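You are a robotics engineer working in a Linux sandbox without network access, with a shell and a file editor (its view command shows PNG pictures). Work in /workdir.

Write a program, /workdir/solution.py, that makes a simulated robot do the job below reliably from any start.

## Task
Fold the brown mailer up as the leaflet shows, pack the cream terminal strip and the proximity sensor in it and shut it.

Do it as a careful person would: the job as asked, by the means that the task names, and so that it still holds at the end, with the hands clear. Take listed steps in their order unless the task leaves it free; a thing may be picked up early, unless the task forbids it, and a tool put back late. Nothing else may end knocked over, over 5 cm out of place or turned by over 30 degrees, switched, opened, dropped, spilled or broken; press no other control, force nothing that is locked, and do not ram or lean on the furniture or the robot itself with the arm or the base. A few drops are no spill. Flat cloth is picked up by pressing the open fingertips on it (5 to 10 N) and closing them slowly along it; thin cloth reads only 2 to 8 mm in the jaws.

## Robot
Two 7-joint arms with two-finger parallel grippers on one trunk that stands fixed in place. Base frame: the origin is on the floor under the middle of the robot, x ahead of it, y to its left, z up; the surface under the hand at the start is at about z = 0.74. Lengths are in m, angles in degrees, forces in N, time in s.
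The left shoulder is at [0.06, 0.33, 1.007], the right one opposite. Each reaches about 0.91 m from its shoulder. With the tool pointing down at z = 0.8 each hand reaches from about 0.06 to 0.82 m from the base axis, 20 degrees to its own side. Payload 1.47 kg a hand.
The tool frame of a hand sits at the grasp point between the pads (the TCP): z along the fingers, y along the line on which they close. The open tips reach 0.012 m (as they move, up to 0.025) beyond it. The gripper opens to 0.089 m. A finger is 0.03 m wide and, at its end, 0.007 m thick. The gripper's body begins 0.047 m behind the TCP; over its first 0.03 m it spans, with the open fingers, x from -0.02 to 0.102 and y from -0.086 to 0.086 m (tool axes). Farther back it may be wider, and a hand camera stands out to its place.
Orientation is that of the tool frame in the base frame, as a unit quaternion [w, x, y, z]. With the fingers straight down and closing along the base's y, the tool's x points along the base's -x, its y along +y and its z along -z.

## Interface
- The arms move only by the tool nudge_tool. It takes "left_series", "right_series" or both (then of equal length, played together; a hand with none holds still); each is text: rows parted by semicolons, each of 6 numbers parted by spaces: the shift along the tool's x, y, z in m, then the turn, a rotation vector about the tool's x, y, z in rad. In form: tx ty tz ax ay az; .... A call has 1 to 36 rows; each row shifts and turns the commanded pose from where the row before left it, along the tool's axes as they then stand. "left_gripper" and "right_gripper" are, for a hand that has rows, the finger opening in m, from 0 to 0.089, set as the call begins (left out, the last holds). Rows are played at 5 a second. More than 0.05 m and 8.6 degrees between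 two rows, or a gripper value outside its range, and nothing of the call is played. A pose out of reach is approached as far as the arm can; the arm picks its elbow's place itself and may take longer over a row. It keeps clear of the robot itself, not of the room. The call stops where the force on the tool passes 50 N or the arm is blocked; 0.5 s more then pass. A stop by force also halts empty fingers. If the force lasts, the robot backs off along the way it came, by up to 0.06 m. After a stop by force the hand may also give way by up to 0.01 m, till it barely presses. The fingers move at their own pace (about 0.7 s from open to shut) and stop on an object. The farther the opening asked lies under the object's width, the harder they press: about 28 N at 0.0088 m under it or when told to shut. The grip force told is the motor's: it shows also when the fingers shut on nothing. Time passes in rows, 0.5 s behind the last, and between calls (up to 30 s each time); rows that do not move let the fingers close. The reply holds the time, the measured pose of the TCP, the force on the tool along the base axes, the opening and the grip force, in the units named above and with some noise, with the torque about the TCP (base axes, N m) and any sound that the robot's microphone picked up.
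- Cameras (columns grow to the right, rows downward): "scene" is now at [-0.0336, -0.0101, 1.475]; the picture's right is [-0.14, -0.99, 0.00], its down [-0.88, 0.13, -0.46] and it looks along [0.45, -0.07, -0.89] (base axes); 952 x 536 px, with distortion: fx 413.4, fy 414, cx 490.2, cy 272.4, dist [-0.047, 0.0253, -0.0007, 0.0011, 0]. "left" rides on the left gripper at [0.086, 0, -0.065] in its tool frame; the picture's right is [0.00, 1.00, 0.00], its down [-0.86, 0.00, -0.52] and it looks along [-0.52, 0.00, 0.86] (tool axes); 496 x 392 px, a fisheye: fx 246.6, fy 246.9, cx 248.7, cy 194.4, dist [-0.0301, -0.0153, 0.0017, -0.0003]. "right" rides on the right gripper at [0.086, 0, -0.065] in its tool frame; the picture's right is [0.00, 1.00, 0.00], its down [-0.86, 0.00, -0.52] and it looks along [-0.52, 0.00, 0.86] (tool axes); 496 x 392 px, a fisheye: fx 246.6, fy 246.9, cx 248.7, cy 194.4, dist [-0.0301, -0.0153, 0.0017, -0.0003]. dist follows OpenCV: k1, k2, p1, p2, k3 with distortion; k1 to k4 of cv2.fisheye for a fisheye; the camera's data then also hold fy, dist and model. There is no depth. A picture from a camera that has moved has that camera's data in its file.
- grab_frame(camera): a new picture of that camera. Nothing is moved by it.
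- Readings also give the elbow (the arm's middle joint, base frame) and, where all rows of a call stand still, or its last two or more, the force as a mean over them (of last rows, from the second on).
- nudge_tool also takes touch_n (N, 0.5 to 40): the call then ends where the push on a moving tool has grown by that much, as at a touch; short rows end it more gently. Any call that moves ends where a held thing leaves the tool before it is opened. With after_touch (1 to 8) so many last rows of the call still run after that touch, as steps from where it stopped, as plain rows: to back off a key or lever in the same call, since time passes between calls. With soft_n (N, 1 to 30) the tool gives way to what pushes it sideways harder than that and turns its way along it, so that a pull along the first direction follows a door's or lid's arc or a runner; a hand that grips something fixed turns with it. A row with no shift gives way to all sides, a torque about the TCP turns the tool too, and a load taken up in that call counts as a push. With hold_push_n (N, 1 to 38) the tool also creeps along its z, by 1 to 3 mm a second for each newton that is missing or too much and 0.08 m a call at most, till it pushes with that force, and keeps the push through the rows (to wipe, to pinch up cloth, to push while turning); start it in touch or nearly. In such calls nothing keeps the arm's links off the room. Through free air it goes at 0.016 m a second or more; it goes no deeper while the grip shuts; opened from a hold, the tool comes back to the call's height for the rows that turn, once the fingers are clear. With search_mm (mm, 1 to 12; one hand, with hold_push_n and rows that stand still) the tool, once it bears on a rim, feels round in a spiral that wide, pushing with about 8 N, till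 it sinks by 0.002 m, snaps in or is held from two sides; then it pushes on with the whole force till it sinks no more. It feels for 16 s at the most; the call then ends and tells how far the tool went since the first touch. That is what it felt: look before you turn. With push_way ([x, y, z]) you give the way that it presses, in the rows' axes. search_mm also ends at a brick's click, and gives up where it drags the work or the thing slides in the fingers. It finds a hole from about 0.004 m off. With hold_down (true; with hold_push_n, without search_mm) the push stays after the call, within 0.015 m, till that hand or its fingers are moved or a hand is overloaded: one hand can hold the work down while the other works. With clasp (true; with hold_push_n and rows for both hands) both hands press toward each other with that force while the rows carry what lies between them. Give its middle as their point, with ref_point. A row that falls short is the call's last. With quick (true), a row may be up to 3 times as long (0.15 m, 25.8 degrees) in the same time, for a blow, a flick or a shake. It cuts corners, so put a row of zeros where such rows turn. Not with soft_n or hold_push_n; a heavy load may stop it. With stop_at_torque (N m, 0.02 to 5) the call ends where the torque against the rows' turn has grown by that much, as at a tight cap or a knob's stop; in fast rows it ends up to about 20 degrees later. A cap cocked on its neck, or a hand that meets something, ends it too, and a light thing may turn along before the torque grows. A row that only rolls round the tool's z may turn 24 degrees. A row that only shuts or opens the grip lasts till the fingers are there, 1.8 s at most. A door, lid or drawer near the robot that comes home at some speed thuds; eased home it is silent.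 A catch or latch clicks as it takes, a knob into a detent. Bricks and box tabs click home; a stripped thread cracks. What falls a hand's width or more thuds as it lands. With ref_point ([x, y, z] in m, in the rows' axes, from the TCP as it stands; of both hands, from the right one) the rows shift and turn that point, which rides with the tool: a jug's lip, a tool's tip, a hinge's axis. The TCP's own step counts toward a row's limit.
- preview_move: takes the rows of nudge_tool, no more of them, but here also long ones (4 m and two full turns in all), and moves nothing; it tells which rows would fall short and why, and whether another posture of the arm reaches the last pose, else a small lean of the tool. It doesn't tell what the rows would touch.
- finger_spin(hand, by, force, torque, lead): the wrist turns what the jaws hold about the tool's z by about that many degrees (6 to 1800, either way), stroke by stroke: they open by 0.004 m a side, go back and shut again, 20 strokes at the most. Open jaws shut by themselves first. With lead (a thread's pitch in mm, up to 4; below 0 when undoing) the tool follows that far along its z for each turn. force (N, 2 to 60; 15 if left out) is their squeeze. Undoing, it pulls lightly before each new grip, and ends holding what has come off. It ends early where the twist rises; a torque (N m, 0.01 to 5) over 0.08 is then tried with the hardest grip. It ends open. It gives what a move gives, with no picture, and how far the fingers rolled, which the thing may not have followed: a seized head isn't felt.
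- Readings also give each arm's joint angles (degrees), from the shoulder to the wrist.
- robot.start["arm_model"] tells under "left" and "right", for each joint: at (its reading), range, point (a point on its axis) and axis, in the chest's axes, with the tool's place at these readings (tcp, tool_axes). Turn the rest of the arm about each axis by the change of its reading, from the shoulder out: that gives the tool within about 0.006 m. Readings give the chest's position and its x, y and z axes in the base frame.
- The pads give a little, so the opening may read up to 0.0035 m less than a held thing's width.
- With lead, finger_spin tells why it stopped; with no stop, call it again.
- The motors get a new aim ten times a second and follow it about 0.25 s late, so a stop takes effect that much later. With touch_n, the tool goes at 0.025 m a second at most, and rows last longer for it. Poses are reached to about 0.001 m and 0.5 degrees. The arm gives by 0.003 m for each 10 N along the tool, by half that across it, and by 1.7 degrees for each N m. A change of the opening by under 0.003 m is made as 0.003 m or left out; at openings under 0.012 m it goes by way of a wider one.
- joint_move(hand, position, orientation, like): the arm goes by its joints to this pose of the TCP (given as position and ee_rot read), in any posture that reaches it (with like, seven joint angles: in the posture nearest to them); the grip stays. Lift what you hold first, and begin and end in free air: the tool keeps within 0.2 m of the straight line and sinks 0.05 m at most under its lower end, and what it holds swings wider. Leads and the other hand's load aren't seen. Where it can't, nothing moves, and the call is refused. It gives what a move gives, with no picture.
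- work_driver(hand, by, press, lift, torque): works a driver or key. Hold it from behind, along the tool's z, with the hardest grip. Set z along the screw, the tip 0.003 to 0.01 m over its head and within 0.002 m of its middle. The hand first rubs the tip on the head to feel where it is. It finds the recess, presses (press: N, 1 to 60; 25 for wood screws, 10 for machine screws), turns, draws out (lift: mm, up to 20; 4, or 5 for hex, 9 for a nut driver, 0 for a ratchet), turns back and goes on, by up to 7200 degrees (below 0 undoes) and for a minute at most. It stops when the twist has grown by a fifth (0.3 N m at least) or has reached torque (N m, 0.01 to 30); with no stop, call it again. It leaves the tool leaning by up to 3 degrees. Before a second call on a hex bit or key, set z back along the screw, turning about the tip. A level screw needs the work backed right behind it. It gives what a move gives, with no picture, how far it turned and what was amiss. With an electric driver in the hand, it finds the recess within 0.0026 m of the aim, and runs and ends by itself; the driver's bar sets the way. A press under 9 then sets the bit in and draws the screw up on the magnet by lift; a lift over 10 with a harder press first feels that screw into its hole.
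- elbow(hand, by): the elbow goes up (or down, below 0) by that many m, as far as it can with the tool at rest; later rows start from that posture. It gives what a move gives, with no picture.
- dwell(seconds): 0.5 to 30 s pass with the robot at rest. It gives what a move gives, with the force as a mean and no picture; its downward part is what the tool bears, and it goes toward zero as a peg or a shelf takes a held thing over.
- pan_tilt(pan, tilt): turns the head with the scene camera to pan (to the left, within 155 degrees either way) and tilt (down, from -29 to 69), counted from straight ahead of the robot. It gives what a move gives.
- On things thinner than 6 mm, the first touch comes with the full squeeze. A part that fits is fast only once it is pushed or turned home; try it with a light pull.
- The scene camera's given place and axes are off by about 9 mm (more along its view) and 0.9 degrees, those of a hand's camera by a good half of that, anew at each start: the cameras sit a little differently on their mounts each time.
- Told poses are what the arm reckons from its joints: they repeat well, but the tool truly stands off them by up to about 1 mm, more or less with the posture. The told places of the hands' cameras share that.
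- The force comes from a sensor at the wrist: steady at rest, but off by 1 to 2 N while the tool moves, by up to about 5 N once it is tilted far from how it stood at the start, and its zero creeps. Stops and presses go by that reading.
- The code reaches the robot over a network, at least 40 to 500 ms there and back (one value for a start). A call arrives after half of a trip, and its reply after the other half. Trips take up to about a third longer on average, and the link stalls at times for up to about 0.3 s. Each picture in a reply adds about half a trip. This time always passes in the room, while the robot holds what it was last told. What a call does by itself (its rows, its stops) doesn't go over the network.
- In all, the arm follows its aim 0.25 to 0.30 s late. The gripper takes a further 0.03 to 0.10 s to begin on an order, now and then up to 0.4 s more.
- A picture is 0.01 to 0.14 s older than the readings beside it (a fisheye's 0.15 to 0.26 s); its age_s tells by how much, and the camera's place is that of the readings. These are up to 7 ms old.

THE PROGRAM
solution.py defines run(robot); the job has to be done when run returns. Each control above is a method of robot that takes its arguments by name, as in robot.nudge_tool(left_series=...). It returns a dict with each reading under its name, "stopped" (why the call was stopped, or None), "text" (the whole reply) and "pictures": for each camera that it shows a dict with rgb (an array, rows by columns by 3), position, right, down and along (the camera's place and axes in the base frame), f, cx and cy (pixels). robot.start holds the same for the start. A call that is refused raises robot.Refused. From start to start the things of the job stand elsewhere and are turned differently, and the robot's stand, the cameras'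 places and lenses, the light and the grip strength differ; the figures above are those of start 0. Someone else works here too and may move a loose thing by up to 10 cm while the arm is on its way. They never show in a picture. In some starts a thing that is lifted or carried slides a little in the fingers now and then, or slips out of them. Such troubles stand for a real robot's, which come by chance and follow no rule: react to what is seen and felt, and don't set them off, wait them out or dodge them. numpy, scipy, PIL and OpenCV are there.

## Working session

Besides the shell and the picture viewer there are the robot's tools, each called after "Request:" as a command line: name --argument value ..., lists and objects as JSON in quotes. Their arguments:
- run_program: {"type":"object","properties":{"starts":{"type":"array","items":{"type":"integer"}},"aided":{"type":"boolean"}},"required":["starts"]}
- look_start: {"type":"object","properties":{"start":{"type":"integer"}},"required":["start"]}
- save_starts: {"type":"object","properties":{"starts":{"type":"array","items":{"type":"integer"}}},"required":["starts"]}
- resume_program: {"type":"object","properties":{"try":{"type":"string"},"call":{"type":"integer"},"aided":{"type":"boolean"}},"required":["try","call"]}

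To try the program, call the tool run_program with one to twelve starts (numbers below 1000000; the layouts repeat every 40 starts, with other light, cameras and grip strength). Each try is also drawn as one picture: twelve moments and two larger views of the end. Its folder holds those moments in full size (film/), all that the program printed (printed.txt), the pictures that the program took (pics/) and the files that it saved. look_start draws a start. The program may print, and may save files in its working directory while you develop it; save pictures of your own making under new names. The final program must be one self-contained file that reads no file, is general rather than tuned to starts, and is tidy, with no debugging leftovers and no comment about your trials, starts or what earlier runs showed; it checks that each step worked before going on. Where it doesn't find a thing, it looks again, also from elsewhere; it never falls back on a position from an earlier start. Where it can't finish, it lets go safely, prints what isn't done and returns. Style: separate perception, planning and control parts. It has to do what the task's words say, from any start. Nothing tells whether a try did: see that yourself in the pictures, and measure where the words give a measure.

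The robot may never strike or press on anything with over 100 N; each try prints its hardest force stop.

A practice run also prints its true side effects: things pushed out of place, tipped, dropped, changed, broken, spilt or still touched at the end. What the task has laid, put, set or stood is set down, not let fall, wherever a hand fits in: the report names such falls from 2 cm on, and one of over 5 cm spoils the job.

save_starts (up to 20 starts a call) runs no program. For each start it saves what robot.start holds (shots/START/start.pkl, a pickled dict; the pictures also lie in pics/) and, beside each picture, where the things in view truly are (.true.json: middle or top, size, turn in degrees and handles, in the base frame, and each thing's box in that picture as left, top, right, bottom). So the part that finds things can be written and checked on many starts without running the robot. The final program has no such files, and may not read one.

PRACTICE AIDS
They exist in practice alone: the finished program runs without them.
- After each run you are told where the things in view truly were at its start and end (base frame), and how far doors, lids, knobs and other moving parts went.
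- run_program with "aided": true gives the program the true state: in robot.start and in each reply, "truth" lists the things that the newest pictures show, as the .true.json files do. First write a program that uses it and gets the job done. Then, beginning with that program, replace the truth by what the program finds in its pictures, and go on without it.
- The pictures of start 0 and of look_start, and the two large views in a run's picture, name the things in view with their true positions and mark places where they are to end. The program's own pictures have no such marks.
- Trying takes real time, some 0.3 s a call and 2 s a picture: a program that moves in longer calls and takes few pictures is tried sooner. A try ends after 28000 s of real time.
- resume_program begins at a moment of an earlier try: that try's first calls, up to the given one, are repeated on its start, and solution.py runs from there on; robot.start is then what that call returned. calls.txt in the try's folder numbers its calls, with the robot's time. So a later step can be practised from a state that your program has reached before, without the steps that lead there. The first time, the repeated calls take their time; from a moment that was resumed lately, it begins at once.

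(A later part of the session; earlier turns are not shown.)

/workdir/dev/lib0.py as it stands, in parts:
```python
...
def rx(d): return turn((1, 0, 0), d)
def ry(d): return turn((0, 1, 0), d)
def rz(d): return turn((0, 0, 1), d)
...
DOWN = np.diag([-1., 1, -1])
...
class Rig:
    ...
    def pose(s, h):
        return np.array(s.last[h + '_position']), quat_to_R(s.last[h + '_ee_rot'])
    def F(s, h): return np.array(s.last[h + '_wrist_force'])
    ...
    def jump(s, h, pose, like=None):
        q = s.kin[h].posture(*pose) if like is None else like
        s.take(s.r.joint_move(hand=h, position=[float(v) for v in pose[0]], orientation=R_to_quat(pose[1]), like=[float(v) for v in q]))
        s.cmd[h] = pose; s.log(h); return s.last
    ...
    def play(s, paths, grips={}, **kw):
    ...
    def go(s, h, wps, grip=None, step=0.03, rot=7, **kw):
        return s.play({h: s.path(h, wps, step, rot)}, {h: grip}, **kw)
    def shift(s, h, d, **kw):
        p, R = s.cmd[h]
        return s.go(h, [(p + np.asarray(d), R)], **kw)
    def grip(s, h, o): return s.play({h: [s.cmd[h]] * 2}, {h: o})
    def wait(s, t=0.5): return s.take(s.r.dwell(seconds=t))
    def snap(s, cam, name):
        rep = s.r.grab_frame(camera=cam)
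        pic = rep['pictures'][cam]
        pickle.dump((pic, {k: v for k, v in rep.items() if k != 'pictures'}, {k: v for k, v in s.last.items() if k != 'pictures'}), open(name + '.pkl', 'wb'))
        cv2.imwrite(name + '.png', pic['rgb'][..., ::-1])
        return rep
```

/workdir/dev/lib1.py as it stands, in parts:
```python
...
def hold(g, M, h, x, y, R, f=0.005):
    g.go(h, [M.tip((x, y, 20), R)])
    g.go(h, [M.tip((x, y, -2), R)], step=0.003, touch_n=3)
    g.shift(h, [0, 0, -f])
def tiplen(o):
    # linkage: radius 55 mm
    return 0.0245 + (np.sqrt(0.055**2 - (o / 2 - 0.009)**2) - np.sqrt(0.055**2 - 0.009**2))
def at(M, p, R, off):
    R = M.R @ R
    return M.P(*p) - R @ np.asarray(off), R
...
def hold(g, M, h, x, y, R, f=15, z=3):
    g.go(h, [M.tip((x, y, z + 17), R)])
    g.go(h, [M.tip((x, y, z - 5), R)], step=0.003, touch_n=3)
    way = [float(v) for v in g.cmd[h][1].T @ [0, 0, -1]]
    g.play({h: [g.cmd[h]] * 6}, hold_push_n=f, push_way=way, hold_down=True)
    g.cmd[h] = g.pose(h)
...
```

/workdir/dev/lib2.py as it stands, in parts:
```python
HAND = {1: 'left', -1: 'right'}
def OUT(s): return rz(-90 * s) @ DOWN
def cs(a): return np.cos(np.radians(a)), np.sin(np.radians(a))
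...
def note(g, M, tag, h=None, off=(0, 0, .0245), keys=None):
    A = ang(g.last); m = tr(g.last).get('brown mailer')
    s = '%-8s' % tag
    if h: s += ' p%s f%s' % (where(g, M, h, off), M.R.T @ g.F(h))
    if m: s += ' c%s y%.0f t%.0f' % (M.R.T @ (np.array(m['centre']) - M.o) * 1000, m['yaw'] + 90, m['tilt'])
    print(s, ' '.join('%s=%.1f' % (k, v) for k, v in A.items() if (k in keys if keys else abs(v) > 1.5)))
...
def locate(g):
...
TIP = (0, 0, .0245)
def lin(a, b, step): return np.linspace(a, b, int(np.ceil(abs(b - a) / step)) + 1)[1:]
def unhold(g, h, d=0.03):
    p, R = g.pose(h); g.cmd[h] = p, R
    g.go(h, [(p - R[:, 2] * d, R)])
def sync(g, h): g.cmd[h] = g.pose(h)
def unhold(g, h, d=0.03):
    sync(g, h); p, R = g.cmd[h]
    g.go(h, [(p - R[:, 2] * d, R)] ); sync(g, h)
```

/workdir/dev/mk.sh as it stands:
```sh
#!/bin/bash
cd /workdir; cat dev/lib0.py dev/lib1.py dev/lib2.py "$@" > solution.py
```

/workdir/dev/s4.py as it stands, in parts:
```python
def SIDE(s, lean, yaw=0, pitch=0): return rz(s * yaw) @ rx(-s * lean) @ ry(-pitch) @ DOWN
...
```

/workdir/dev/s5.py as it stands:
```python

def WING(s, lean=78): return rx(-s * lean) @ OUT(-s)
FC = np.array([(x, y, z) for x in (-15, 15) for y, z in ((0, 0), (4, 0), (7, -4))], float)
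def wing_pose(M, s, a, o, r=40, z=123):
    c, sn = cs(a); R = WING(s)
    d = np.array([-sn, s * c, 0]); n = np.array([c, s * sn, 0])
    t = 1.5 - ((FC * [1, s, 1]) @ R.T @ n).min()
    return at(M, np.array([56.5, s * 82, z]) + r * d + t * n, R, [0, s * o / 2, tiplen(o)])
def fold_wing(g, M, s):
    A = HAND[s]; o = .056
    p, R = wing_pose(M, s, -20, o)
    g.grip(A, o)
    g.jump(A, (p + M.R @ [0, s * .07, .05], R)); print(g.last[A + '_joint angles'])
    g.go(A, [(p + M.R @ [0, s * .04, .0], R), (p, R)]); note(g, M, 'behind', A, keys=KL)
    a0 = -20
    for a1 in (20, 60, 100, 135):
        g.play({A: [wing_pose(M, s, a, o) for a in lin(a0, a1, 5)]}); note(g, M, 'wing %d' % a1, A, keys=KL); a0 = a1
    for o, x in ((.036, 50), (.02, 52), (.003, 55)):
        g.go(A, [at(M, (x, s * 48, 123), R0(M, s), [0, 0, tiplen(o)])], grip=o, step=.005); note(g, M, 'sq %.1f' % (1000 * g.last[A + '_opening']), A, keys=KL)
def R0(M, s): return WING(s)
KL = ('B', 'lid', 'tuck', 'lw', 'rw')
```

```bash
cd /workdir; tail -1 runs/036_start6/calls.txt; cat >> dev/s5.py <<'E'
HINGE = np.array([56.5, 0, 64.3])
def about_lid(M, pose, a):
    c = M.P(*HINGE); T = M.R @ ry(-a) @ M.R.T
    return c + T @ (pose[0] - c), T @ pose[1]
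def tuck_pose(M, s, l, t, o, pitch, r=43, y=15):
    R = ry(-pitch) @ OUT(s); c, sn = cs(l); T = HINGE + 109.7 * np.array([-sn, 0, c]) + [0, s * y, 0]
    c, sn = cs(l + t); d = np.array([-sn, 0, c]); n = np.array([c, 0, sn])
    k = 1.5 - ((FC * [1, -s, 1]) @ R.T @ n).min()
    return at(M, T + r * d + k * n, R, [0, -s * o / 2, tiplen(o)])
def leave_wing(g, M, s, l=0):
    A = HAND[s]
    P = lambda x, y, o: about_lid(M, at(M, (x, s * y, 123 + (y - 48) * .2), WING(s), [0, 0, tiplen(o)]), l)
    g.go(A, [P(50, 50, .024)], grip=.024)
    g.go(A, [P(50, 110, .024), P(55, 160, .024)], step=.01); note(g, M, 'left wing', A, keys=KL)
E
cat > dev/e.py <<'E'

def run(robot):
    g = Rig(robot); g.quiet = True
    M = locate(g); s = 1; A, B = 'left', 'right'
    sync(g, 'left'); sync(g, 'right')
    leave_wing(g, M, 1)
    g.shift(A, [0, .03, .15]); note(g, M, 'up', A, keys=KL)
    base = g.cmd[B]
    g.play({B: [about_lid(M, base, a) for a in lin(0, 25, 2.5)]}); note(g, M, 'rolled', B, keys=KL)
    o = .05
    p, R = tuck_pose(M, s, 25, -20, o, 0)
    g.grip(A, o)
    g.jump(A, (p + [0, 0, .05], R)); print(g.last[A + '_joint angles'])
    g.go(A, [(p, R)]); note(g, M, 'behind', A, keys=KL)
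    a0 = -20
    for a1 in (20, 60, 90, 105, 116):
        g.play({A: [tuck_pose(M, s, 25, a, o, 0) for a in lin(a0, a1, 4)]}); note(g, M, 'tuck %d' % a1, A, keys=KL); a0 = a1
    leave_wing(g, M, -1, 25); note(g, M, 'R off', A, keys=KL)
    a0 = 25
    for a1 in (35, 45, 55, 60, 65):
        g.play({A: [tuck_pose(M, s, a, 116 - max(0, a - 60), o, (a - 25) * .8) for a in lin(a0, a1, 2)]}); note(g, M, 'lid %d' % a1, A, keys=KL); a0 = a1
    g.snap('scene', 'a'); g.snap('right', 'b')
E
dev/mk.sh dev/s1.py dev/s2.py dev/s3.py dev/s4.py dev/s5.py dev/e.py
```

```text
262 880.7 s dwell
```

Request:
resume_program --try "036_start6" --call 262 --aided true

```text
start 6: the program ran to its end; ended at 924 s after 22 calls; force stops 0; side effects: spares box flap is still touched; picture: runs/037_start6/film.png
truly, at the start (base frame, m): brown mailer middle [0.385, -0.051, 0.741], turned -93.0 degrees; cream terminal strip middle [0.385, 0.306, 0.748], turned -76.0 degrees; brown mailer inside top [0.389, -0.051, 0.743], turned -93.0 degrees; proximity sensor middle [0.378, -0.373, 0.752], turned -107.0 degrees; brown mailer left wall top middle [0.392, 0.109, 0.741], turned to 0.0 degrees (shut 90.0, open 0.0); brown mailer left outer wall middle [0.391, 0.074, 0.741], turned to -0.0 degrees (shut 90.0, open 0.0); brown mailer left inner wall middle [0.394, 0.143, 0.741], turned to 0.0 degrees (shut 90.0, open 0.0); brown mailer left front ear middle [0.304, 0.068, 0.741], turned to -0.0 degrees (shut 90.0, open 0.0); brown mailer left back ear middle [0.477, 0.06, 0.741], turned to 0.0 degrees (shut 90.0, open 0.0); brown mailer right inner wall middle [0.376, -0.245, 0.741], turned to 0.0 degrees (shut 90.0, open 0.0); brown mailer right wall top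 middle [0.378, -0.211, 0.741], turned to 0.0 degrees (shut 90.0, open 0.0); brown mailer right outer wall middle [0.379, -0.176, 0.741], turned to -0.0 degrees (shut 90.0, open 0.0); brown mailer right back ear middle [0.466, -0.17, 0.741], turned to 0.0 degrees (shut 90.0, open 0.0); brown mailer right front ear middle [0.293, -0.162, 0.741], turned to -0.0 degrees (shut 90.0, open 0.0); brown mailer front wall middle [0.297, -0.047, 0.741], turned to 0.0 degrees (shut 90.0, open 0.0); brown mailer back wall middle [0.473, -0.055, 0.741], turned to -0.0 degrees (shut 90.0, open 0.0)
truly, at the end (base frame, m): brown mailer middle [0.477, -0.038, 0.742], turned -87.0 degrees; cream terminal strip middle [0.385, 0.306, 0.748], turned -76.0 degrees; brown mailer inside top [0.481, -0.038, 0.743], turned -87.0 degrees; proximity sensor middle [0.378, -0.373, 0.752], turned -107.0 degrees; brown mailer tuck flap middle [0.396, -0.042, 0.8], turned to 23.1 degrees (shut 90.0, open 0.0); brown mailer lid middle [0.477, -0.038, 0.807], turned to 86.0 degrees (shut 90.0, open 0.0); brown mailer front wall middle [0.42, -0.041, 0.773], turned to 89.5 degrees (shut 90.0, open 0.0); brown mailer left lid wing middle [0.472, 0.039, 0.785], turned to 103.1 degrees (shut 90.0, open 0.0); brown mailer left wall top middle [0.473, 0.052, 0.805], turned to 84.0 degrees (shut 90.0, open 0.0); brown mailer left inner wall middle [0.473, 0.048, 0.774], turned to 95.3 degrees (shut 90.0, open 0.0); brown mailer right lid wing middle [0.479, -0.115, 0.785], turned to 103.3 degrees (shut 90.0, open 0.0); brown mailer left outer wall middle [0.472, 0.055, 0.773], turned to 89.6 degrees (shut 90.0, open 0.0); brown mailer right wall top middle [0.481, -0.128, 0.805], turned to 80.5 degrees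 (shut 90.0, open 0.0); brown mailer right front ear middle [0.449, -0.13, 0.772], turned to 89.5 degrees (shut 90.0, open 0.0); brown mailer back wall middle [0.532, -0.036, 0.773], turned to 91.2 degrees (shut 90.0, open 0.0); brown mailer right inner wall middle [0.481, -0.124, 0.775], turned to 98.8 degrees (shut 90.0, open 0.0)
truly, parts that move: brown mailer left wall top turns from 90 (shut) to 0 (open) degrees: 0 at the start, 0 to 84 on the way, 84 at the end; brown mailer left outer wall turns from 90 (shut) to 0 (open) degrees: -0 at the start, -0 to 89.6 on the way, 89.6 at the end; brown mailer left inner wall turns from 90 (shut) to 0 (open) degrees: 0 at the start, 0 to 95.4 on the way, 95.3 at the end; brown mailer left front ear turns from 90 (shut) to 0 (open) degrees: -0 at the start, -0 to 89.5 on the way, 89.5 at the end; brown mailer left back ear turns from 90 (shut) to 0 (open) degrees: 0 at the start, 0 to 89.5 on the way, 89.5 at the end; brown mailer right inner wall turns from 90 (shut) to 0 (open) degrees: 0 at the start, 0 to 98.8 on the way, 98.8 at the end; brown mailer right wall top turns from 90 (shut) to 0 (open) degrees: 0 at the start, 0 to 80.5 on the way, 80.5 at the end; brown mailer right outer wall turns from 90 (shut) to 0 (open) degrees: -0 at the start, -0 to 89.6 on the way, 89.6 at the end
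locate [464.6 -42.6] 0.4 4 B=90.2 lbe=89.5 lo=89.6 ro=89.6 lt=84.0 rt=80.5 li=95.4 ri=98.8 lw=172.0 rw=172.0
left wing p[ 54.6 159.6 145.6] f[-0.2  0.7 -0.5] c[1.4 2.6 2. ] y-1 t0 B=90.2 lid=-0.8 lw=103.4 rw=172.0 tuck=1.4
up       p[ 54.6 190.1 295.5] f[-0.3  0.8 -0.1] c[1.4 2.6 2. ] y-1 t0 B=90.2 lid=-0.8 lw=103.4 rw=172.0 tuck=1.4
rolled   p[ 31.3 -48.  117. ] f[-2.6 -0.2 -0.3] c[3.4 2.6 5. ] y-2 t3 B=91.2 lid=19.6 lw=103.2 rw=172.0 tuck=1.2
[29.7, 18.9, 11.2, 84.3, -3.6, 77.2, 131.2]
behind   p[ 39.3  15.1 205.4] f[ 0.3  0.3 -0.3] c[2.4 1.6 5. ] y-1 t3 B=91.2 lid=19.4 lw=103.2 rw=172.0 tuck=1.2
tuck 20  p[  8.3  14.2 198.2] f[2.4 0.3 2.8] c[2.4 1.6 5. ] y1 t3 B=91.2 lid=21.2 lw=103.2 rw=172.0 tuck=13.1
tuck 60  p[ -7.6  13.8 171.9] f[1.2 0.9 5.1] c[2.4 0.6 5. ] y1 t3 B=91.2 lid=21.5 lw=103.2 rw=172.0 tuck=24.9
tuck 90  p[ -4.6  13.2 150.8] f[0.3 1.  6.9] c[1.4 0.6 4. ] y1 t2 B=91.2 lid=22.1 lw=103.2 rw=172.0 tuck=37.6
tuck 105 p[  0.7  12.7 143.1] f[-3.3  2.8 11.4] c[ 0.4 -3.4  4. ] y0 t2 B=91.2 lid=23.1 lw=103.2 rw=172.0 tuck=44.0
tuck 116 p[  4.4  11.2 139.2] f[-6.6  2.7 14.6] c[ 1.4 -3.4  4. ] y-1 t1 B=91.2 lid=22.1 lw=103.2 rw=172.0 tuck=49.8
   ! stopped in row 1 (left hand): the held thing left the tool; the commanded pose is now the measured one
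left wing p[  20.9 -161.   137.3] f[-2.7 -0.4 -0.6] c[15.4  3.5  3. ] y3 t2 B=91.2 lid=50.3 lw=103.1 rw=103.3 tuck=23.5
R off    p[  5.   13.2 132.8] f[ 1.  -0.1  1.4] c[15.4  3.5  3. ] y3 t2 B=91.2 lid=50.3 lw=103.1 rw=103.3 tuck=23.5
lid 35   p[ -5.7  13.  122.5] f[0.8 0.7 1.1] c[12.4  3.5  4. ] y3 t2 B=91.2 lid=59.6 lw=103.1 rw=103.3 tuck=23.2
lid 45   p[-13.4  13.7 109.4] f[ 0.8 -0.   1.4] c[10.4  4.5  2. ] y3 t1 B=91.2 lid=69.2 lw=103.1 rw=103.3 tuck=23.1
lid 55   p[-20.4  13.7  95.8] f[ 0.8 -0.1  0.9] c[10.4  4.5  3. ] y3 t1 B=91.2 lid=78.5 lw=103.1 rw=103.3 tuck=23.1
lid 60   p[-21.9  14.   89.2] f[0.5 0.1 1.3] c[11.4  4.5  2. ] y3 t0 B=91.2 lid=82.5 lw=103.1 rw=103.3 tuck=23.1
lid 65   p[-27.1  13.7  82.7] f[0.3 0.1 1.7] c[12.4  4.5  1. ] y3 t0 B=91.2 lid=85.7 lw=103.1 rw=103.3 tuck=23.1
```

View /workdir/runs/037_start6/film.png

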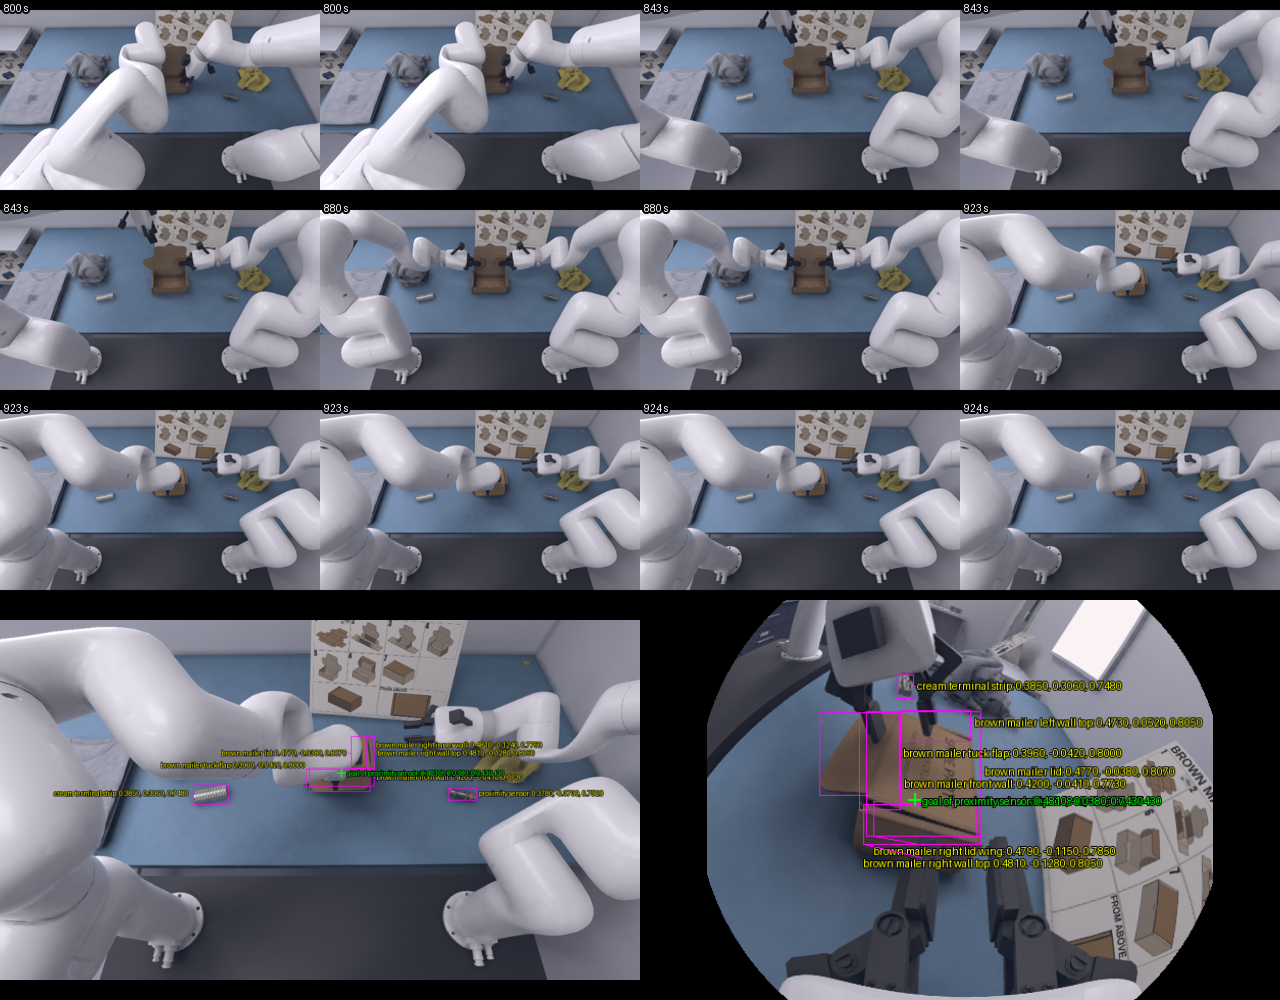

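```bash
cd /workdir; cat runs/037_start6/calls.txt | tail -24; ls runs/037_start6 runs/037_start6/film runs/037_start6/pics
```

```text
261 866.9 s grab_frame
262 879.6 s dwell
263 879.9 s grab_frame
264 880.9 s nudge_tool
265 884.3 s nudge_tool
266 886.2 s nudge_tool
267 889.1 s nudge_tool
268 890.7 s nudge_tool
269 896.8 s joint_move
270 898.7 s nudge_tool
271 901.4 s nudge_tool
272 904.2 s nudge_tool
273 906.6 s nudge_tool
274 908.1 s nudge_tool
275 909.5 s nudge_tool
276 911.0 s nudge_tool
277 914.4 s nudge_tool
278 916.1 s nudge_tool
279 918.7 s nudge_tool
280 920.4 s nudge_tool
281 921.8 s nudge_tool
282 923.2 s nudge_tool
283 923.4 s grab_frame
284 923.7 s grab_frame
runs/037_start6:
a.pkl
a.png
b.pkl
b.png
calls.txt
film
film.png
pics
printed.txt
solution.py

runs/037_start6/film:
00_800s.png
01_800s.png
02_843s.png
03_843s.png
04_843s.png
05_880s.png
06_880s.png
07_923s.png
08_923s.png
09_923s.png
10_924s.png
11_924s.png

runs/037_start6/pics:
323_scene.json
323_scene.png
343_scene.json
343_scene.png
344_right.json
344_right.png
```

```bash
cd /workdir; grep -n joint_move runs/036_start6/calls.txt | tail -3; cat >> dev/s5.py <<'E'
def tuck_pinch(M, s, t, r=46, y=50, lean=88, flip=1):
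    T = HINGE + [0, s * y, 109.7]; c, sn = cs(t)
    return at(M, T + r * np.array([-sn, 0, c]), ry(-t) @ rx(-s * lean) @ OUT(-s * flip), TIP)
E
cat > dev/e.py <<'E'

def run(robot):
    g = Rig(robot); g.quiet = True
    M = locate(g); s = 1; A, B = 'left', 'right'
    sync(g, 'left'); sync(g, 'right')
    g.jump(A, tuck_pinch(M, s, 0, y=130)); print(g.last[A + '_joint angles'])
    g.go(A, [tuck_pinch(M, s, 0)], grip=.03); g.grip(A, 0)
    def rep(tag):
        g.wait(.5); p, R = g.pose(A); T = M.P(*(HINGE + [0, 0, 109.7]))
        m = np.array(g.last[A + '_wrist_torque']) + np.cross(p - T, g.F(A))
        note(g, M, '%s m=%.3f' % (tag, (M.R.T @ m)[1]), A, keys=('lid', 'tuck'))
    rep('0'); a0 = 0
    for a1 in (10, 30, 60, 90, 122, 'w', 115, 108, 100, 90, 80, 70, 80, 90, 100, 110, 122, 75):
        if a1 == 'w': g.wait(12); rep('w'); continue
        g.play({A: [tuck_pinch(M, s, a) for a in lin(a0, a1, 4)]}); rep(str(a1)); a0 = a1
    print(g.last[A + '_joint angles'])
    g.grip(A, .02); rep('open'); g.go(A, [tuck_pinch(M, s, 75, y=140)]); rep('out')
E
dev/mk.sh dev/s1.py dev/s2.py dev/s3.py dev/s4.py dev/s5.py dev/e.py
```

```text
230:230 807.9 s joint_move
237:237 822.5 s joint_move
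251:251 851.9 s joint_move
```

Request:
resume_program --try "036_start6" --call 250 --aided true

```text
start 6: the program crashed; ended at 877 s after 18 calls; force stops 0; side effects: spares box lid is still touched; spares box flap is still touched; spares box right dust is still touched; picture: runs/038_start6/film.png
truly, at the start (base frame, m): brown mailer middle [0.385, -0.051, 0.741], turned -93.0 degrees; cream terminal strip middle [0.385, 0.306, 0.748], turned -76.0 degrees; brown mailer inside top [0.389, -0.051, 0.743], turned -93.0 degrees; proximity sensor middle [0.378, -0.373, 0.752], turned -107.0 degrees; brown mailer left wall top middle [0.392, 0.109, 0.741], turned to 0.0 degrees (shut 90.0, open 0.0); brown mailer left outer wall middle [0.391, 0.074, 0.741], turned to -0.0 degrees (shut 90.0, open 0.0); brown mailer left inner wall middle [0.394, 0.143, 0.741], turned to 0.0 degrees (shut 90.0, open 0.0); brown mailer left front ear middle [0.304, 0.068, 0.741], turned to -0.0 degrees (shut 90.0, open 0.0); brown mailer left back ear middle [0.477, 0.06, 0.741], turned to 0.0 degrees (shut 90.0, open 0.0); brown mailer right inner wall middle [0.376, -0.245, 0.741], turned to 0.0 degrees (shut 90.0, open 0.0); brown mailer right wall top middle [0.378, -0.211, 0.741], turned to 0.0 degrees (shut 90.0, open 0.0); brown mailer right outer wall middle [0.379, -0.176, 0.741], turned to -0.0 degrees (shut 90.0, open 0.0); brown mailer right back ear middle [0.466, -0.17, 0.741], turned to 0.0 degrees (shut 90.0, open 0.0); brown mailer right front ear middle [0.293, -0.162, 0.741], turned to -0.0 degrees (shut 90.0, open 0.0); brown mailer front wall middle [0.297, -0.047, 0.741], turned to 0.0 degrees (shut 90.0, open 0.0); brown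 mailer back wall middle [0.473, -0.055, 0.741], turned to -0.0 degrees (shut 90.0, open 0.0)
truly, at the end (base frame, m): brown mailer middle [0.466, -0.042, 0.742], turned -90.0 degrees; cream terminal strip middle [0.385, 0.306, 0.748], turned -76.0 degrees; brown mailer inside top [0.47, -0.042, 0.743], turned -90.0 degrees; proximity sensor middle [0.378, -0.373, 0.752], turned -107.0 degrees; brown mailer right lid wing middle [0.519, -0.101, 0.86], turned to 172.0 degrees (shut 90.0, open 0.0); brown mailer lid middle [0.522, -0.042, 0.86], turned to 0.2 degrees (shut 90.0, open 0.0); brown mailer left lid wing middle [0.521, 0.064, 0.86], turned to 0.1 degrees (shut 90.0, open 0.0); brown mailer tuck flap middle [0.494, -0.042, 0.91], turned to 97.4 degrees (shut 90.0, open 0.0); brown mailer right wall top middle [0.466, -0.132, 0.805], turned to 80.5 degrees (shut 90.0, open 0.0); brown mailer left wall top middle [0.466, 0.048, 0.805], turned to 84.0 degrees (shut 90.0, open 0.0); brown mailer right inner wall middle [0.466, -0.128, 0.775], turned to 98.8 degrees (shut 90.0, open 0.0); brown mailer right outer wall middle [0.466, -0.135, 0.773], turned to 89.6 degrees (shut 90.0, open 0.0); brown mailer back wall middle [0.522, -0.042, 0.773], turned to 90.2 degrees (shut 90.0, open 0.0); brown mailer right front ear middle [0.435, -0.132, 0.772], turned to 89.5 degrees (shut 90.0, open 0.0); brown mailer left inner wall middle [0.466, 0.044, 0.774], turned to 95.4 degrees (shut 90.0, open 0.0); brown mailer left outer wall middle [0.466, 0.052, 0.773], turned to 89.6 degrees (shut 90.0, open 0.0)
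truly, parts that move: brown mailer left wall top turns from 90 (shut) to 0 (open) degrees: 0 at the start, 0 to 84 on the way, 84 at the end; brown mailer left outer wall turns from 90 (shut) to 0 (open) degrees: -0 at the start, -0 to 89.6 on the way, 89.6 at the end; brown mailer left inner wall turns from 90 (shut) to 0 (open) degrees: 0 at the start, 0 to 95.4 on the way, 95.4 at the end; brown mailer left front ear turns from 90 (shut) to 0 (open) degrees: -0 at the start, -0 to 89.5 on the way, 89.5 at the end; brown mailer left back ear turns from 90 (shut) to 0 (open) degrees: 0 at the start, 0 to 89.5 on the way, 89.5 at the end; brown mailer right inner wall turns from 90 (shut) to 0 (open) degrees: 0 at the start, 0 to 98.8 on the way, 98.8 at the end; brown mailer right wall top turns from 90 (shut) to 0 (open) degrees: 0 at the start, 0 to 80.5 on the way, 80.5 at the end; brown mailer right outer wall turns from 90 (shut) to 0 (open) degrees: -0 at the start, -0 to 89.6 on the way, 89.6 at the end
locate [464.3 -42.4] 0.5 4 F=89.4 B=90.1 rfe=89.5 lbe=89.5 ro=89.6 lt=83.9 rt=80.5 ri=98.8 rw=172.0
[-16.6, 20.7, 14.0, 124.0, 83.5, 85.9, -143.9]
0 m=-0.043 p[ 57.   50.6 219.2] f[ 0.8  0.7 -0.1] c[-0.3  0.4  1. ] y1 t0 lid=-0.8 tuck=0.7
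10 m=0.112 p[ 49.1  50.6 218.5] f[ 1.2  0.6 -0.3] c[0.7 0.4 2. ] y1 t0 lid=-0.3 tuck=9.7
30 m=0.179 p[ 34.5  50.9 214.5] f[0.5 1.  2.2] c[1.7 0.4 2. ] y0 t0 lid=0.4 tuck=29.2
60 m=0.142 p[ 17.   50.9 197.4] f[1.3 0.5 2.5] c[1.7 0.4 2. ] y0 t0 lid=0.4 tuck=59.5
90 m=0.099 p[ 11.1  50.9 174.1] f[1.1 1.4 3. ] c[1.7 0.4 2. ] y0 t0 lid=0.4 tuck=89.6
   ! the left forearm leant on something, up to 31 N
   ! stopped in row 4 (left hand): the arm was blocked (forearm on something outside); the commanded pose is now the measured one
122 m=0.086 p[ 11.6  51.  167.7] f[-0.1  0.9 -0.1] c[1.7 0.4 2. ] y0 t0 lid=0.2 tuck=97.6
   ! the left forearm leant on something, up to 18 N
   ! stopped (left hand): the arm was blocked; the commanded pose is now the measured one
   ! the left forearm leant on something, up to 13 N
   ! stopped (left hand): the arm was blocked; the commanded pose is now the measured one
w m=0.073 p[ 11.6  51.1 167.8] f[-0.3  1.3 -0.2] c[1.7 0.4 2. ] y0 t0 lid=0.2 tuck=97.4
Traceback (most recent call last):
  File "solution.py", line 422, in run
    g.play({A: [tuck_pinch(M, s, a) for a in lin(a0, a1, 4)]}); rep(str(a1)); a0 = a1
    ~~~~~~^^^^^^^^^^^^^^^^^^^^^^^^^^^^^^^^^^^^^^^^^^^^^^^^^^^^
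  File "solution.py", line 104, in play
    rep = s.take(s.r.nudge_tool(**a, **kw))
                 ~~~~~~~~~~~~~~^^^^^^^^^^^
Refused: row 1 steps farther than a row can; nothing moved
```

```bash
cd /workdir; sed -i 's/lean=88, flip=1/lean=86, flip=-1/' dev/s5.py; sed -i 's/tuck_pinch(M, s, 0, y=130)); print/tuck_pinch(M, s, 0, y=150)); print/' dev/e.py; sed -i "s/^    sync(g, 'left'); sync(g, 'right')$/    sync(g, 'left'); sync(g, 'right'); g.shift(A, [0, .05, .03])/" dev/e.py; dev/mk.sh dev/s1.py dev/s2.py dev/s3.py dev/s4.py dev/s5.py dev/e.py
```

```text
(no output)
```

Request:
resume_program --try "036_start6" --call 250 --aided true

```text
start 6: the program ran to its end; ended at 921 s after 46 calls; force stops 0; side effects: spares box lid is still touched; spares box right dust is still touched; picture: runs/039_start6/film.png
truly, at the start (base frame, m): brown mailer middle [0.385, -0.051, 0.741], turned -93.0 degrees; cream terminal strip middle [0.385, 0.306, 0.748], turned -76.0 degrees; brown mailer inside top [0.389, -0.051, 0.743], turned -93.0 degrees; proximity sensor middle [0.378, -0.373, 0.752], turned -107.0 degrees; brown mailer left wall top middle [0.392, 0.109, 0.741], turned to 0.0 degrees (shut 90.0, open 0.0); brown mailer left outer wall middle [0.391, 0.074, 0.741], turned to -0.0 degrees (shut 90.0, open 0.0); brown mailer left inner wall middle [0.394, 0.143, 0.741], turned to 0.0 degrees (shut 90.0, open 0.0); brown mailer left front ear middle [0.304, 0.068, 0.741], turned to -0.0 degrees (shut 90.0, open 0.0); brown mailer left back ear middle [0.477, 0.06, 0.741], turned to 0.0 degrees (shut 90.0, open 0.0); brown mailer right inner wall middle [0.376, -0.245, 0.741], turned to 0.0 degrees (shut 90.0, open 0.0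); brown mailer right wall top middle [0.378, -0.211, 0.741], turned to 0.0 degrees (shut 90.0, open 0.0); brown mailer right outer wall middle [0.379, -0.176, 0.741], turned to -0.0 degrees (shut 90.0, open 0.0); brown mailer right back ear middle [0.466, -0.17, 0.741], turned to 0.0 degrees (shut 90.0, open 0.0); brown mailer right front ear middle [0.293, -0.162, 0.741], turned to -0.0 degrees (shut 90.0, open 0.0); brown mailer front wall middle [0.297, -0.047, 0.741], turned to 0.0 degrees (shut 90.0, open 0.0); brown mailer back wall middle [0.473, -0.055, 0.741], turned to -0.0 degrees (shut 90.0, open 0.0)
truly, at the end (base frame, m): brown mailer middle [0.465, -0.042, 0.742], turned -90.0 degrees; cream terminal strip middle [0.385, 0.306, 0.748], turned -76.0 degrees; brown mailer inside top [0.469, -0.042, 0.743], turned -90.0 degrees; proximity sensor middle [0.378, -0.373, 0.752], turned -107.0 degrees; brown mailer right lid wing middle [0.519, -0.1, 0.86], turned to 172.0 degrees (shut 90.0, open 0.0); brown mailer lid middle [0.522, -0.041, 0.859], turned to -0.7 degrees (shut 90.0, open 0.0); brown mailer right wall top middle [0.466, -0.132, 0.805], turned to 80.5 degrees (shut 90.0, open 0.0); brown mailer tuck flap middle [0.496, -0.042, 0.923], turned to 72.7 degrees (shut 90.0, open 0.0); brown mailer left lid wing middle [0.522, 0.064, 0.86], turned to -1.4 degrees (shut 90.0, open 0.0); brown mailer right inner wall middle [0.465, -0.128, 0.775], turned to 98.8 degrees (shut 90.0, open 0.0); brown mailer right outer wall middle [0.465, -0.135, 0.774], turned to 89.6 degrees (shut 90.0, open 0.0); brown mailer back wall middle [0.521, -0.041, 0.773], turned to 90.2 degrees (shut 90.0, open 0.0); brown mailer left wall top middle [0.464, 0.048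, 0.805], turned to 84.0 degrees (shut 90.0, open 0.0); brown mailer front wall middle [0.408, -0.042, 0.773], turned to 89.5 degrees (shut 90.0, open 0.0); brown mailer left outer wall middle [0.464, 0.052, 0.774], turned to 89.6 degrees (shut 90.0, open 0.0); brown mailer left inner wall middle [0.464, 0.045, 0.775], turned to 95.4 degrees (shut 90.0, open 0.0)
truly, parts that move: brown mailer left wall top turns from 90 (shut) to 0 (open) degrees: 0 at the start, 0 to 84 on the way, 84 at the end; brown mailer left outer wall turns from 90 (shut) to 0 (open) degrees: -0 at the start, -0 to 89.6 on the way, 89.6 at the end; brown mailer left inner wall turns from 90 (shut) to 0 (open) degrees: 0 at the start, 0 to 95.4 on the way, 95.4 at the end; brown mailer left front ear turns from 90 (shut) to 0 (open) degrees: -0 at the start, -0 to -0 on the way, -0 at the end; brown mailer left back ear turns from 90 (shut) to 0 (open) degrees: 0 at the start, 0 to 89.5 on the way, 89.5 at the end; brown mailer right inner wall turns from 90 (shut) to 0 (open) degrees: 0 at the start, 0 to 98.8 on the way, 98.8 at the end; brown mailer right wall top turns from 90 (shut) to 0 (open) degrees: 0 at the start, 0 to 80.5 on the way, 80.5 at the end; brown mailer right outer wall turns from 90 (shut) to 0 (open) degrees: -0 at the start, -0 to 89.6 on the way, 89.6 at the end
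locate [464.3 -42.4] 0.5 4 F=89.4 B=90.1 lbe=89.5 ro=89.6 lt=83.9 rt=80.5 li=95.4 ri=98.8 rw=172.0
[-16.0, 19.6, 10.8, 123.7, 81.0, 87.2, 37.2]
0 m=-0.036 p[ 57.1  50.7 219.4] f[ 0.7  0.8 -0.5] c[-0.3  0.4  1. ] y1 t0 lid=-0.9 tuck=0.8
10 m=0.123 p[ 49.2  51.  218.9] f[ 0.5  1.  -0.2] c[-0.3  0.4  2. ] y1 t0 lid=-0.3 tuck=9.7
30 m=0.181 p[ 34.4  50.8 213.7] f[0.6 1.  2. ] c[0.7 0.4 2. ] y1 t0 lid=0.5 tuck=29.2
60 m=0.140 p[ 17.5  50.8 196.8] f[1.4 0.5 2.4] c[1.7 0.4 2. ] y1 t0 lid=0.3 tuck=59.2
90 m=0.079 p[ 11.3  50.7 174.1] f[1.2 0.4 2.1] c[1.7 0.4 2. ] y1 t0 lid=0.2 tuck=89.4
122 m=0.122 p[ 18.2  50.6 150.4] f[0.8 1.3 2.3] c[1.7 0.4 2. ] y1 t0 lid=0.2 tuck=121.3
w m=0.109 p[ 18.1  50.6 150.3] f[0.6 1.2 2.1] c[1.7 0.4 2. ] y1 t0 lid=0.2 tuck=121.4
115 m=0.061 p[ 15.7  50.9 155. ] f[1.4 1.1 2.8] c[0.7 0.4 2. ] y1 t0 lid=-0.0 tuck=114.8
108 m=0.066 p[ 13.6  50.7 160.2] f[1.7 1.3 2.7] c[0.7 0.4 2. ] y1 t0 lid=-0.0 tuck=107.9
100 m=0.018 p[ 12.5  50.9 166.4] f[1.3 1.  0.4] c[0.7 0.4 2. ] y1 t0 lid=-0.3 tuck=100.0
90 m=0.007 p[ 11.4  50.8 174. ] f[2.3 0.5 1.2] c[0.7 0.4 2. ] y1 t0 lid=-0.4 tuck=90.3
80 m=-0.041 p[ 12.3  50.8 181.8] f[ 1.9  0.6 -0.8] c[0.7 0.4 2. ] y1 t0 lid=-0.4 tuck=80.4
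70 m=-0.036 p[ 14.3  50.7 189.4] f[2.3 1.2 0.4] c[0.7 0.4 2. ] y1 t0 lid=-0.5 tuck=70.3
80 m=0.023 p[ 12.1  50.8 182.1] f[ 0.9  0.4 -0.1] c[0.7 0.4 2. ] y1 t0 lid=-0.4 tuck=79.9
90 m=0.016 p[ 11.7  50.9 174.2] f[2.3 0.5 1.2] c[0.7 0.4 2. ] y1 t0 lid=-0.4 tuck=90.0
100 m=0.028 p[ 12.4  50.8 166.5] f[0.7 0.8 0.3] c[0.7 0.4 2. ] y1 t0 lid=-0.4 tuck=100.0
110 m=0.076 p[ 14.3  50.8 158.6] f[-0.2  1.2  2.6] c[0.7 0.4 2. ] y1 t0 lid=-0.3 tuck=110.2
122 m=0.146 p[ 18.2  50.7 150.2] f[0.1 0.9 3.5] c[0.7 0.4 2. ] y1 t0 lid=-0.3 tuck=121.8
75 m=0.001 p[ 12.8  50.9 185.8] f[2.2 0.5 0.1] c[-0.3  0.4  2. ] y1 t0 lid=-0.5 tuck=75.3
[-7.6, 18.9, 17.0, 134.6, 98.7, 78.3, -49.1]
open m=-0.013 p[ 12.8  50.9 185.8] f[ 0.1  0.7 -0.1] c[0.7 0.4 2. ] y0 t0 lid=-0.6 tuck=72.7
out m=-0.032 p[ 12.3 140.9 186. ] f[-0.2  1.1 -0.2] c[0.7 0.4 2. ] y0 t0 lid=-0.7 tuck=72.7
```

```bash
cd /workdir; tail -1 runs/039_start6/calls.txt; cat >> dev/s5.py <<'E'
def lid_press(M, s, l, r=95, y=35, lean=25):
    c, sn = cs(l)
    return at(M, HINGE + [0, s * y, 0] + r * np.array([-sn, 0, c]) + 1.5 * np.array([c, 0, sn]) + [0, 0, 3], SIDE(s, lean, 0, l - 90 + 0), TIP)
E
cat > dev/e.py <<'E'

def run(robot):
    g = Rig(robot); g.quiet = True
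    M = locate(g); s = 1; A, B = 'left', 'right'
    sync(g, 'left'); sync(g, 'right'); g.shift(A, [0, .06, .05])
    fold_wing(g, M, 1)
    g.wait(10)
    leave_wing(g, M, -1); leave_wing(g, M, 1)
    g.shift(A, [0, .03, .15]); g.shift(B, [0, -.03, .1]); g.grip(B, 0)
    M = locate(g)
    H = rx(25) @ rz(180) @ DOWN
    g.jump(B, at(M, (-32, -130, 130), H, TIP)); print(g.last[B + '_joint angles'])
    g.go(B, [at(M, (-32, -89, 95), H, TIP)])
    hold(g, M, B, -32, -89, H, 12, z=67); note(g, M, 'held', B, keys=KL)
    o = .05
    p, R = tuck_pose(M, s, 0, 60, o, -10, y=25)
    g.grip(A, o)
    g.jump(A, (p + [0, 0, .05], R)); print(g.last[A + '_joint angles'])
    g.go(A, [(p, R)]); note(g, M, 'above', A, keys=KL)
    a0 = 60
    for a1 in (90, 105, 114):
        g.play({A: [tuck_pose(M, s, 0, a, o, -10 - max(0, a - 90) * .6, y=25) for a in lin(a0, a1, 4)]}); note(g, M, 'tuck %d' % a1, A, keys=KL); a0 = a1
    a0 = 0
    for a1 in (10, 25, 40, 50, 56, 60, 64):
        g.play({A: [tuck_pose(M, s, a, 114, o, a - 25 - a * .1, y=25) for a in lin(a0, a1, 2.5)]}); note(g, M, 'lid %d' % a1, A, keys=KL); a0 = a1
    g.snap('scene', 'a'); g.snap('right', 'b')
E
dev/mk.sh dev/s1.py dev/s2.py dev/s3.py dev/s4.py dev/s5.py dev/e.py
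```

```text
296 921.3 s dwell
```

Request:
resume_program --try "039_start6" --call 296 --aided true

```text
start 6: the program ran to its end; ended at 1006 s after 42 calls; force stops 0; side effects: spares box lid is still touched; spares box flap is still touched; spares box right roll is still touched; picture: runs/040_start6/film.png
truly, at the start (base frame, m): brown mailer middle [0.385, -0.051, 0.741], turned -93.0 degrees; cream terminal strip middle [0.385, 0.306, 0.748], turned -76.0 degrees; brown mailer inside top [0.389, -0.051, 0.743], turned -93.0 degrees; proximity sensor middle [0.378, -0.373, 0.752], turned -107.0 degrees; brown mailer left wall top middle [0.392, 0.109, 0.741], turned to 0.0 degrees (shut 90.0, open 0.0); brown mailer left outer wall middle [0.391, 0.074, 0.741], turned to -0.0 degrees (shut 90.0, open 0.0); brown mailer left inner wall middle [0.394, 0.143, 0.741], turned to 0.0 degrees (shut 90.0, open 0.0); brown mailer left front ear middle [0.304, 0.068, 0.741], turned to -0.0 degrees (shut 90.0, open 0.0); brown mailer left back ear middle [0.477, 0.06, 0.741], turned to 0.0 degrees (shut 90.0, open 0.0); brown mailer right inner wall middle [0.376, -0.245, 0.741], turned to 0.0 degrees (shut 90.0, open 0.0); brown mailer right wall top middle [0.378, -0.211, 0.741], turned to 0.0 degrees (shut 90.0, open 0.0); brown mailer right outer wall middle [0.379, -0.176, 0.741], turned to -0.0 degrees (shut 90.0, open 0.0); brown mailer right back ear middle [0.466, -0.17, 0.741], turned to 0.0 degrees (shut 90.0, open 0.0); brown mailer right front ear middle [0.293, -0.162, 0.741], turned to -0.0 degrees (shut 90.0, open 0.0); brown mailer front wall middle [0.297, -0.047, 0.741], turned to 0.0 degrees (shut 90.0, open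 0.0); brown mailer back wall middle [0.473, -0.055, 0.741], turned to -0.0 degrees (shut 90.0, open 0.0)
truly, at the end (base frame, m): brown mailer middle [0.49, 0.09, 0.741], turned -67.0 degrees; cream terminal strip middle [0.385, 0.306, 0.748], turned -76.0 degrees; brown mailer inside top [0.493, 0.091, 0.743], turned -67.0 degrees; proximity sensor middle [0.378, -0.373, 0.752], turned -107.0 degrees; brown mailer tuck flap middle [0.449, 0.072, 0.829], turned to 112.3 degrees (shut 90.0, open 0.0); brown mailer right lid wing middle [0.516, 0.018, 0.811], turned to 103.1 degrees (shut 90.0, open 0.0); brown mailer right wall top middle [0.525, 0.007, 0.805], turned to 80.5 degrees (shut 90.0, open 0.0); brown mailer lid middle [0.496, 0.093, 0.831], turned to 60.3 degrees (shut 90.0, open 0.0); brown mailer right inner wall middle [0.524, 0.011, 0.775], turned to 98.7 degrees (shut 90.0, open 0.0); brown mailer right outer wall middle [0.527, 0.004, 0.773], turned to 89.9 degrees (shut 90.0, open 0.0); brown mailer left lid wing middle [0.455, 0.158, 0.811], turned to 103.2 degrees (shut 90.0, open 0.0); brown mailer front wall middle [0.438, 0.067, 0.773], turned to 89.5 degrees (shut 90.0, open 0.0); brown mailer left wall top middle [0.454, 0.173, 0.805], turned to 84.0 degrees (shut 90.0, open 0.0); brown mailer left outer wall middle [0.453, 0.176, 0.773], turned to 89.6 degrees (shut 90.0, open 0.0); brown mailer back wall middle [0.541, 0.112, 0.773], turned to 91.2 degrees (shut 90.0, open 0.0); mailer leaflet middle [0.759, -0.173, 0.873], turned -96.0 degrees
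truly, parts that move: brown mailer left wall top turns from 90 (shut) to 0 (open) degrees: 0 at the start, 0 to 84 on the way, 84 at the end; brown mailer left outer wall turns from 90 (shut) to 0 (open) degrees: -0 at the start, -0 to 89.6 on the way, 89.6 at the end; brown mailer left inner wall turns from 90 (shut) to 0 (open) degrees: 0 at the start, 0 to 95.4 on the way, 95.3 at the end; brown mailer left front ear turns from 90 (shut) to 0 (open) degrees: -0 at the start, -0 to -0 on the way, -0 at the end; brown mailer left back ear turns from 90 (shut) to 0 (open) degrees: 0 at the start, 0 to 89.5 on the way, 89.5 at the end; brown mailer right inner wall turns from 90 (shut) to 0 (open) degrees: 0 at the start, 0 to 98.8 on the way, 98.7 at the end; brown mailer right wall top turns from 90 (shut) to 0 (open) degrees: 0 at the start, 0 to 80.5 on the way, 80.5 at the end; brown mailer right outer wall turns from 90 (shut) to 0 (open) degrees: -0 at the start, -0 to 90.3 on the way, 89.9 at the end
=172.0 tuck=72.7
wing 60  p[ 53.4 105.6 122.2] f[ 1.1  2.7 -0.5] c[-1.6 -2.4  2. ] y2 t0 B=90.2 lid=-0.8 lw=48.1 rw=172.0 tuck=72.7
wing 100 p[ 45.1  77.6 122.4] f[ 0.7  2.8 -0.5] c[-0.6 -1.4  2. ] y2 t0 B=90.2 lid=-0.8 lw=95.6 rw=172.0 tuck=72.7
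wing 135 p[ 53.7  54.1 121.8] f[-0.5  2.3 -0.5] c[-0.6 -1.4  2. ] y1 t0 B=90.2 lid=-0.8 lw=131.8 rw=172.0 tuck=72.7
sq 36.5  p[ 50.1  48.2 123. ] f[-0.8  2.1 -0.7] c[2.4 1.6 2. ] y-2 t0 B=90.2 lid=-0.8 lw=142.7 rw=172.0 tuck=72.7
sq 18.5  p[ 51.8  48.8 122.7] f[-0.2  1.5 -0.4] c[1.4 1.6 2. ] y-1 t0 B=90.3 lid=-0.8 lw=157.2 rw=172.0 tuck=72.7
sq 8.0   p[ 55.3  48.4 122.8] f[0. 2. 0.] c[0.4 0.6 2. ] y0 t0 B=90.3 lid=-0.8 lw=172.0 rw=172.0 tuck=72.7
left wing p[  54.3 -160.6  145.3] f[-2.6 -0.3 -0.9] c[ 1.4 -0.4  2. ] y1 t0 B=90.3 lid=-0.9 lw=172.0 rw=103.5 tuck=72.7
left wing p[ 54.7 159.9 145.5] f[-0.2  0.8 -0.7] c[ 26.1 103.4  12. ] y18 t6 B=90.2 lid=-0.2 lw=136.3 rw=103.4 tuck=72.6
locate [489.9  89. ] 23.1 4 F=89.5 B=90.2 lbe=89.5 lo=89.6 lt=84.0 rt=80.5 li=95.3 lw=103.5 rw=103.1 tuck=68.8
[8.6, 17.6, 15.1, 110.5, 25.2, 55.3, -15.2]
held     p[-30.7 -88.8  67.5] f[-1.  -0.8 11. ] c[0.5 0.8 1. ] y23 t0 B=90.2 lid=-0.4 lw=103.4 rw=103.1 tuck=68.8
[11.5, 11.9, 9.7, 95.0, 4.9, 80.6, 132.9]
above    p[ 44.4  24.6 192.4] f[ 0.4  0.5 -0.3] c[0.5 0.8 1. ] y23 t0 B=90.2 lid=-0.4 lw=103.4 rw=103.1 tuck=68.8
tuck 90  p[ 37.2  24.9 170. ] f[ 0.3 -0.2  0.8] c[0.5 0.8 1. ] y23 t0 B=90.2 lid=1.2 lw=103.4 rw=103.1 tuck=87.6
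tuck 105 p[ 37.6  24.8 155.3] f[-0.1 -0.1  1.5] c[0.5 0.8 1. ] y23 t0 B=90.2 lid=1.1 lw=103.4 rw=103.1 tuck=102.2
tuck 114 p[ 38.5  24.7 146.4] f[-0.1  1.1  1.4] c[0.5 0.8 1. ] y23 t0 B=90.2 lid=1.2 lw=103.4 rw=103.1 tuck=111.7
lid 10   p[ 24.2  24.8 142.3] f[0.6 0.5 1.7] c[0.5 0.8 1. ] y23 t0 B=90.8 lid=8.1 lw=103.4 rw=103.1 tuck=111.6
lid 25   p[  5.8  24.6 130.6] f[2.3 0.2 2. ] c[0.5 0.8 1. ] y23 t0 B=91.2 lid=19.5 lw=103.3 rw=103.1 tuck=112.8
lid 40   p[-10.1  24.5 114.9] f[1.  1.2 3.8] c[0.5 0.8 1. ] y23 t0 B=91.2 lid=35.0 lw=103.3 rw=103.1 tuck=112.0
lid 50   p[-17.2  24.2 102.9] f[ 2.1 -0.7  3.6] c[0.5 0.8 1. ] y23 t0 B=91.2 lid=44.6 lw=103.3 rw=103.1 tuck=112.7
lid 56   p[-17.1  24.3  97.9] f[ 5.5  0.2 10.4] c[0.5 0.8 1. ] y23 t0 B=90.9 lid=46.6 lw=103.3 rw=103.1 tuck=115.1
lid 60   p[-17.8  23.9  94.5] f[ 8.   0.7 15.6] c[0.5 0.8 1. ] y23 t0 B=90.3 lid=48.8 lw=103.2 rw=103.1 tuck=115.2
lid 64   p[-24.4  24.5  82. ] f[-1.5 -0.5  4. ] c[0.5 0.8 1. ] y23 t0 B=91.2 lid=60.2 lw=103.2 rw=103.1 tuck=112.4
```

```bash
cd /workdir; tail -1 runs/040_start6/calls.txt; cat > dev/e.py <<'E'

def run(robot):
    g = Rig(robot); g.quiet = True
    M = locate(g); s = 1; A, B = 'left', 'right'
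    M.R = rz(23.1); M.o = np.array([.4899, .089, .74])
    sync(g, 'left'); sync(g, 'right')
    o = .05
    g.play({A: [tuck_pose(M, s, a, 114, o, a - 25 - a * .1, y=25, r=43 - (a - 64)) for a in lin(64, 69, 1)]}); note(g, M, 'lid', A, keys=KL)
    unhold(g, B, .04); note(g, M, 'R off', A, keys=KL)
    H = rx(30) @ rz(180) @ DOWN
    def P(l, r=95, up=0):
        c, sn = cs(l)
        return at(M, HINGE + [0, -50, 0] + r * np.array([-sn, 0, c]) + (3 + up) * np.array([c, 0, sn]), ry(90 - l) @ H, TIP)
    g.go(B, [at(M, (-30, -110, 135), H, TIP), P(64, up=15)])
    g.go(B, [P(72)], step=.002, touch_n=2); note(g, M, 'R on', B, keys=KL)
    p, R = g.cmd[A]
    g.go(A, [(p + M.R @ [-.008, 0, .004], R)], grip=.062); note(g, M, 'L open', B, keys=KL)
    g.shift(A, M.R @ [-.04, .02, .07]); g.shift(A, [0, .1, .03]); note(g, M, 'L off', B, keys=KL)
    for l in (72, 78, 84, 88, 92):
        g.go(B, [P(l)], step=.002, touch_n=15); note(g, M, 'press %d' % l, B, keys=KL)
    g.wait(12); note(g, M, 'w', B, keys=KL)
    g.go(B, [P(80)], step=.002); note(g, M, 'up', B, keys=KL)
    g.shift(B, [0, -.03, .06]); g.wait(5); note(g, M, 'off', B, keys=KL)
    g.snap('scene', 'a'); g.snap('right', 'b')
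E
dev/mk.sh dev/s1.py dev/s2.py dev/s3.py dev/s4.py dev/s5.py dev/e.py
```

```text
338 1006.2 s grab_frame
```

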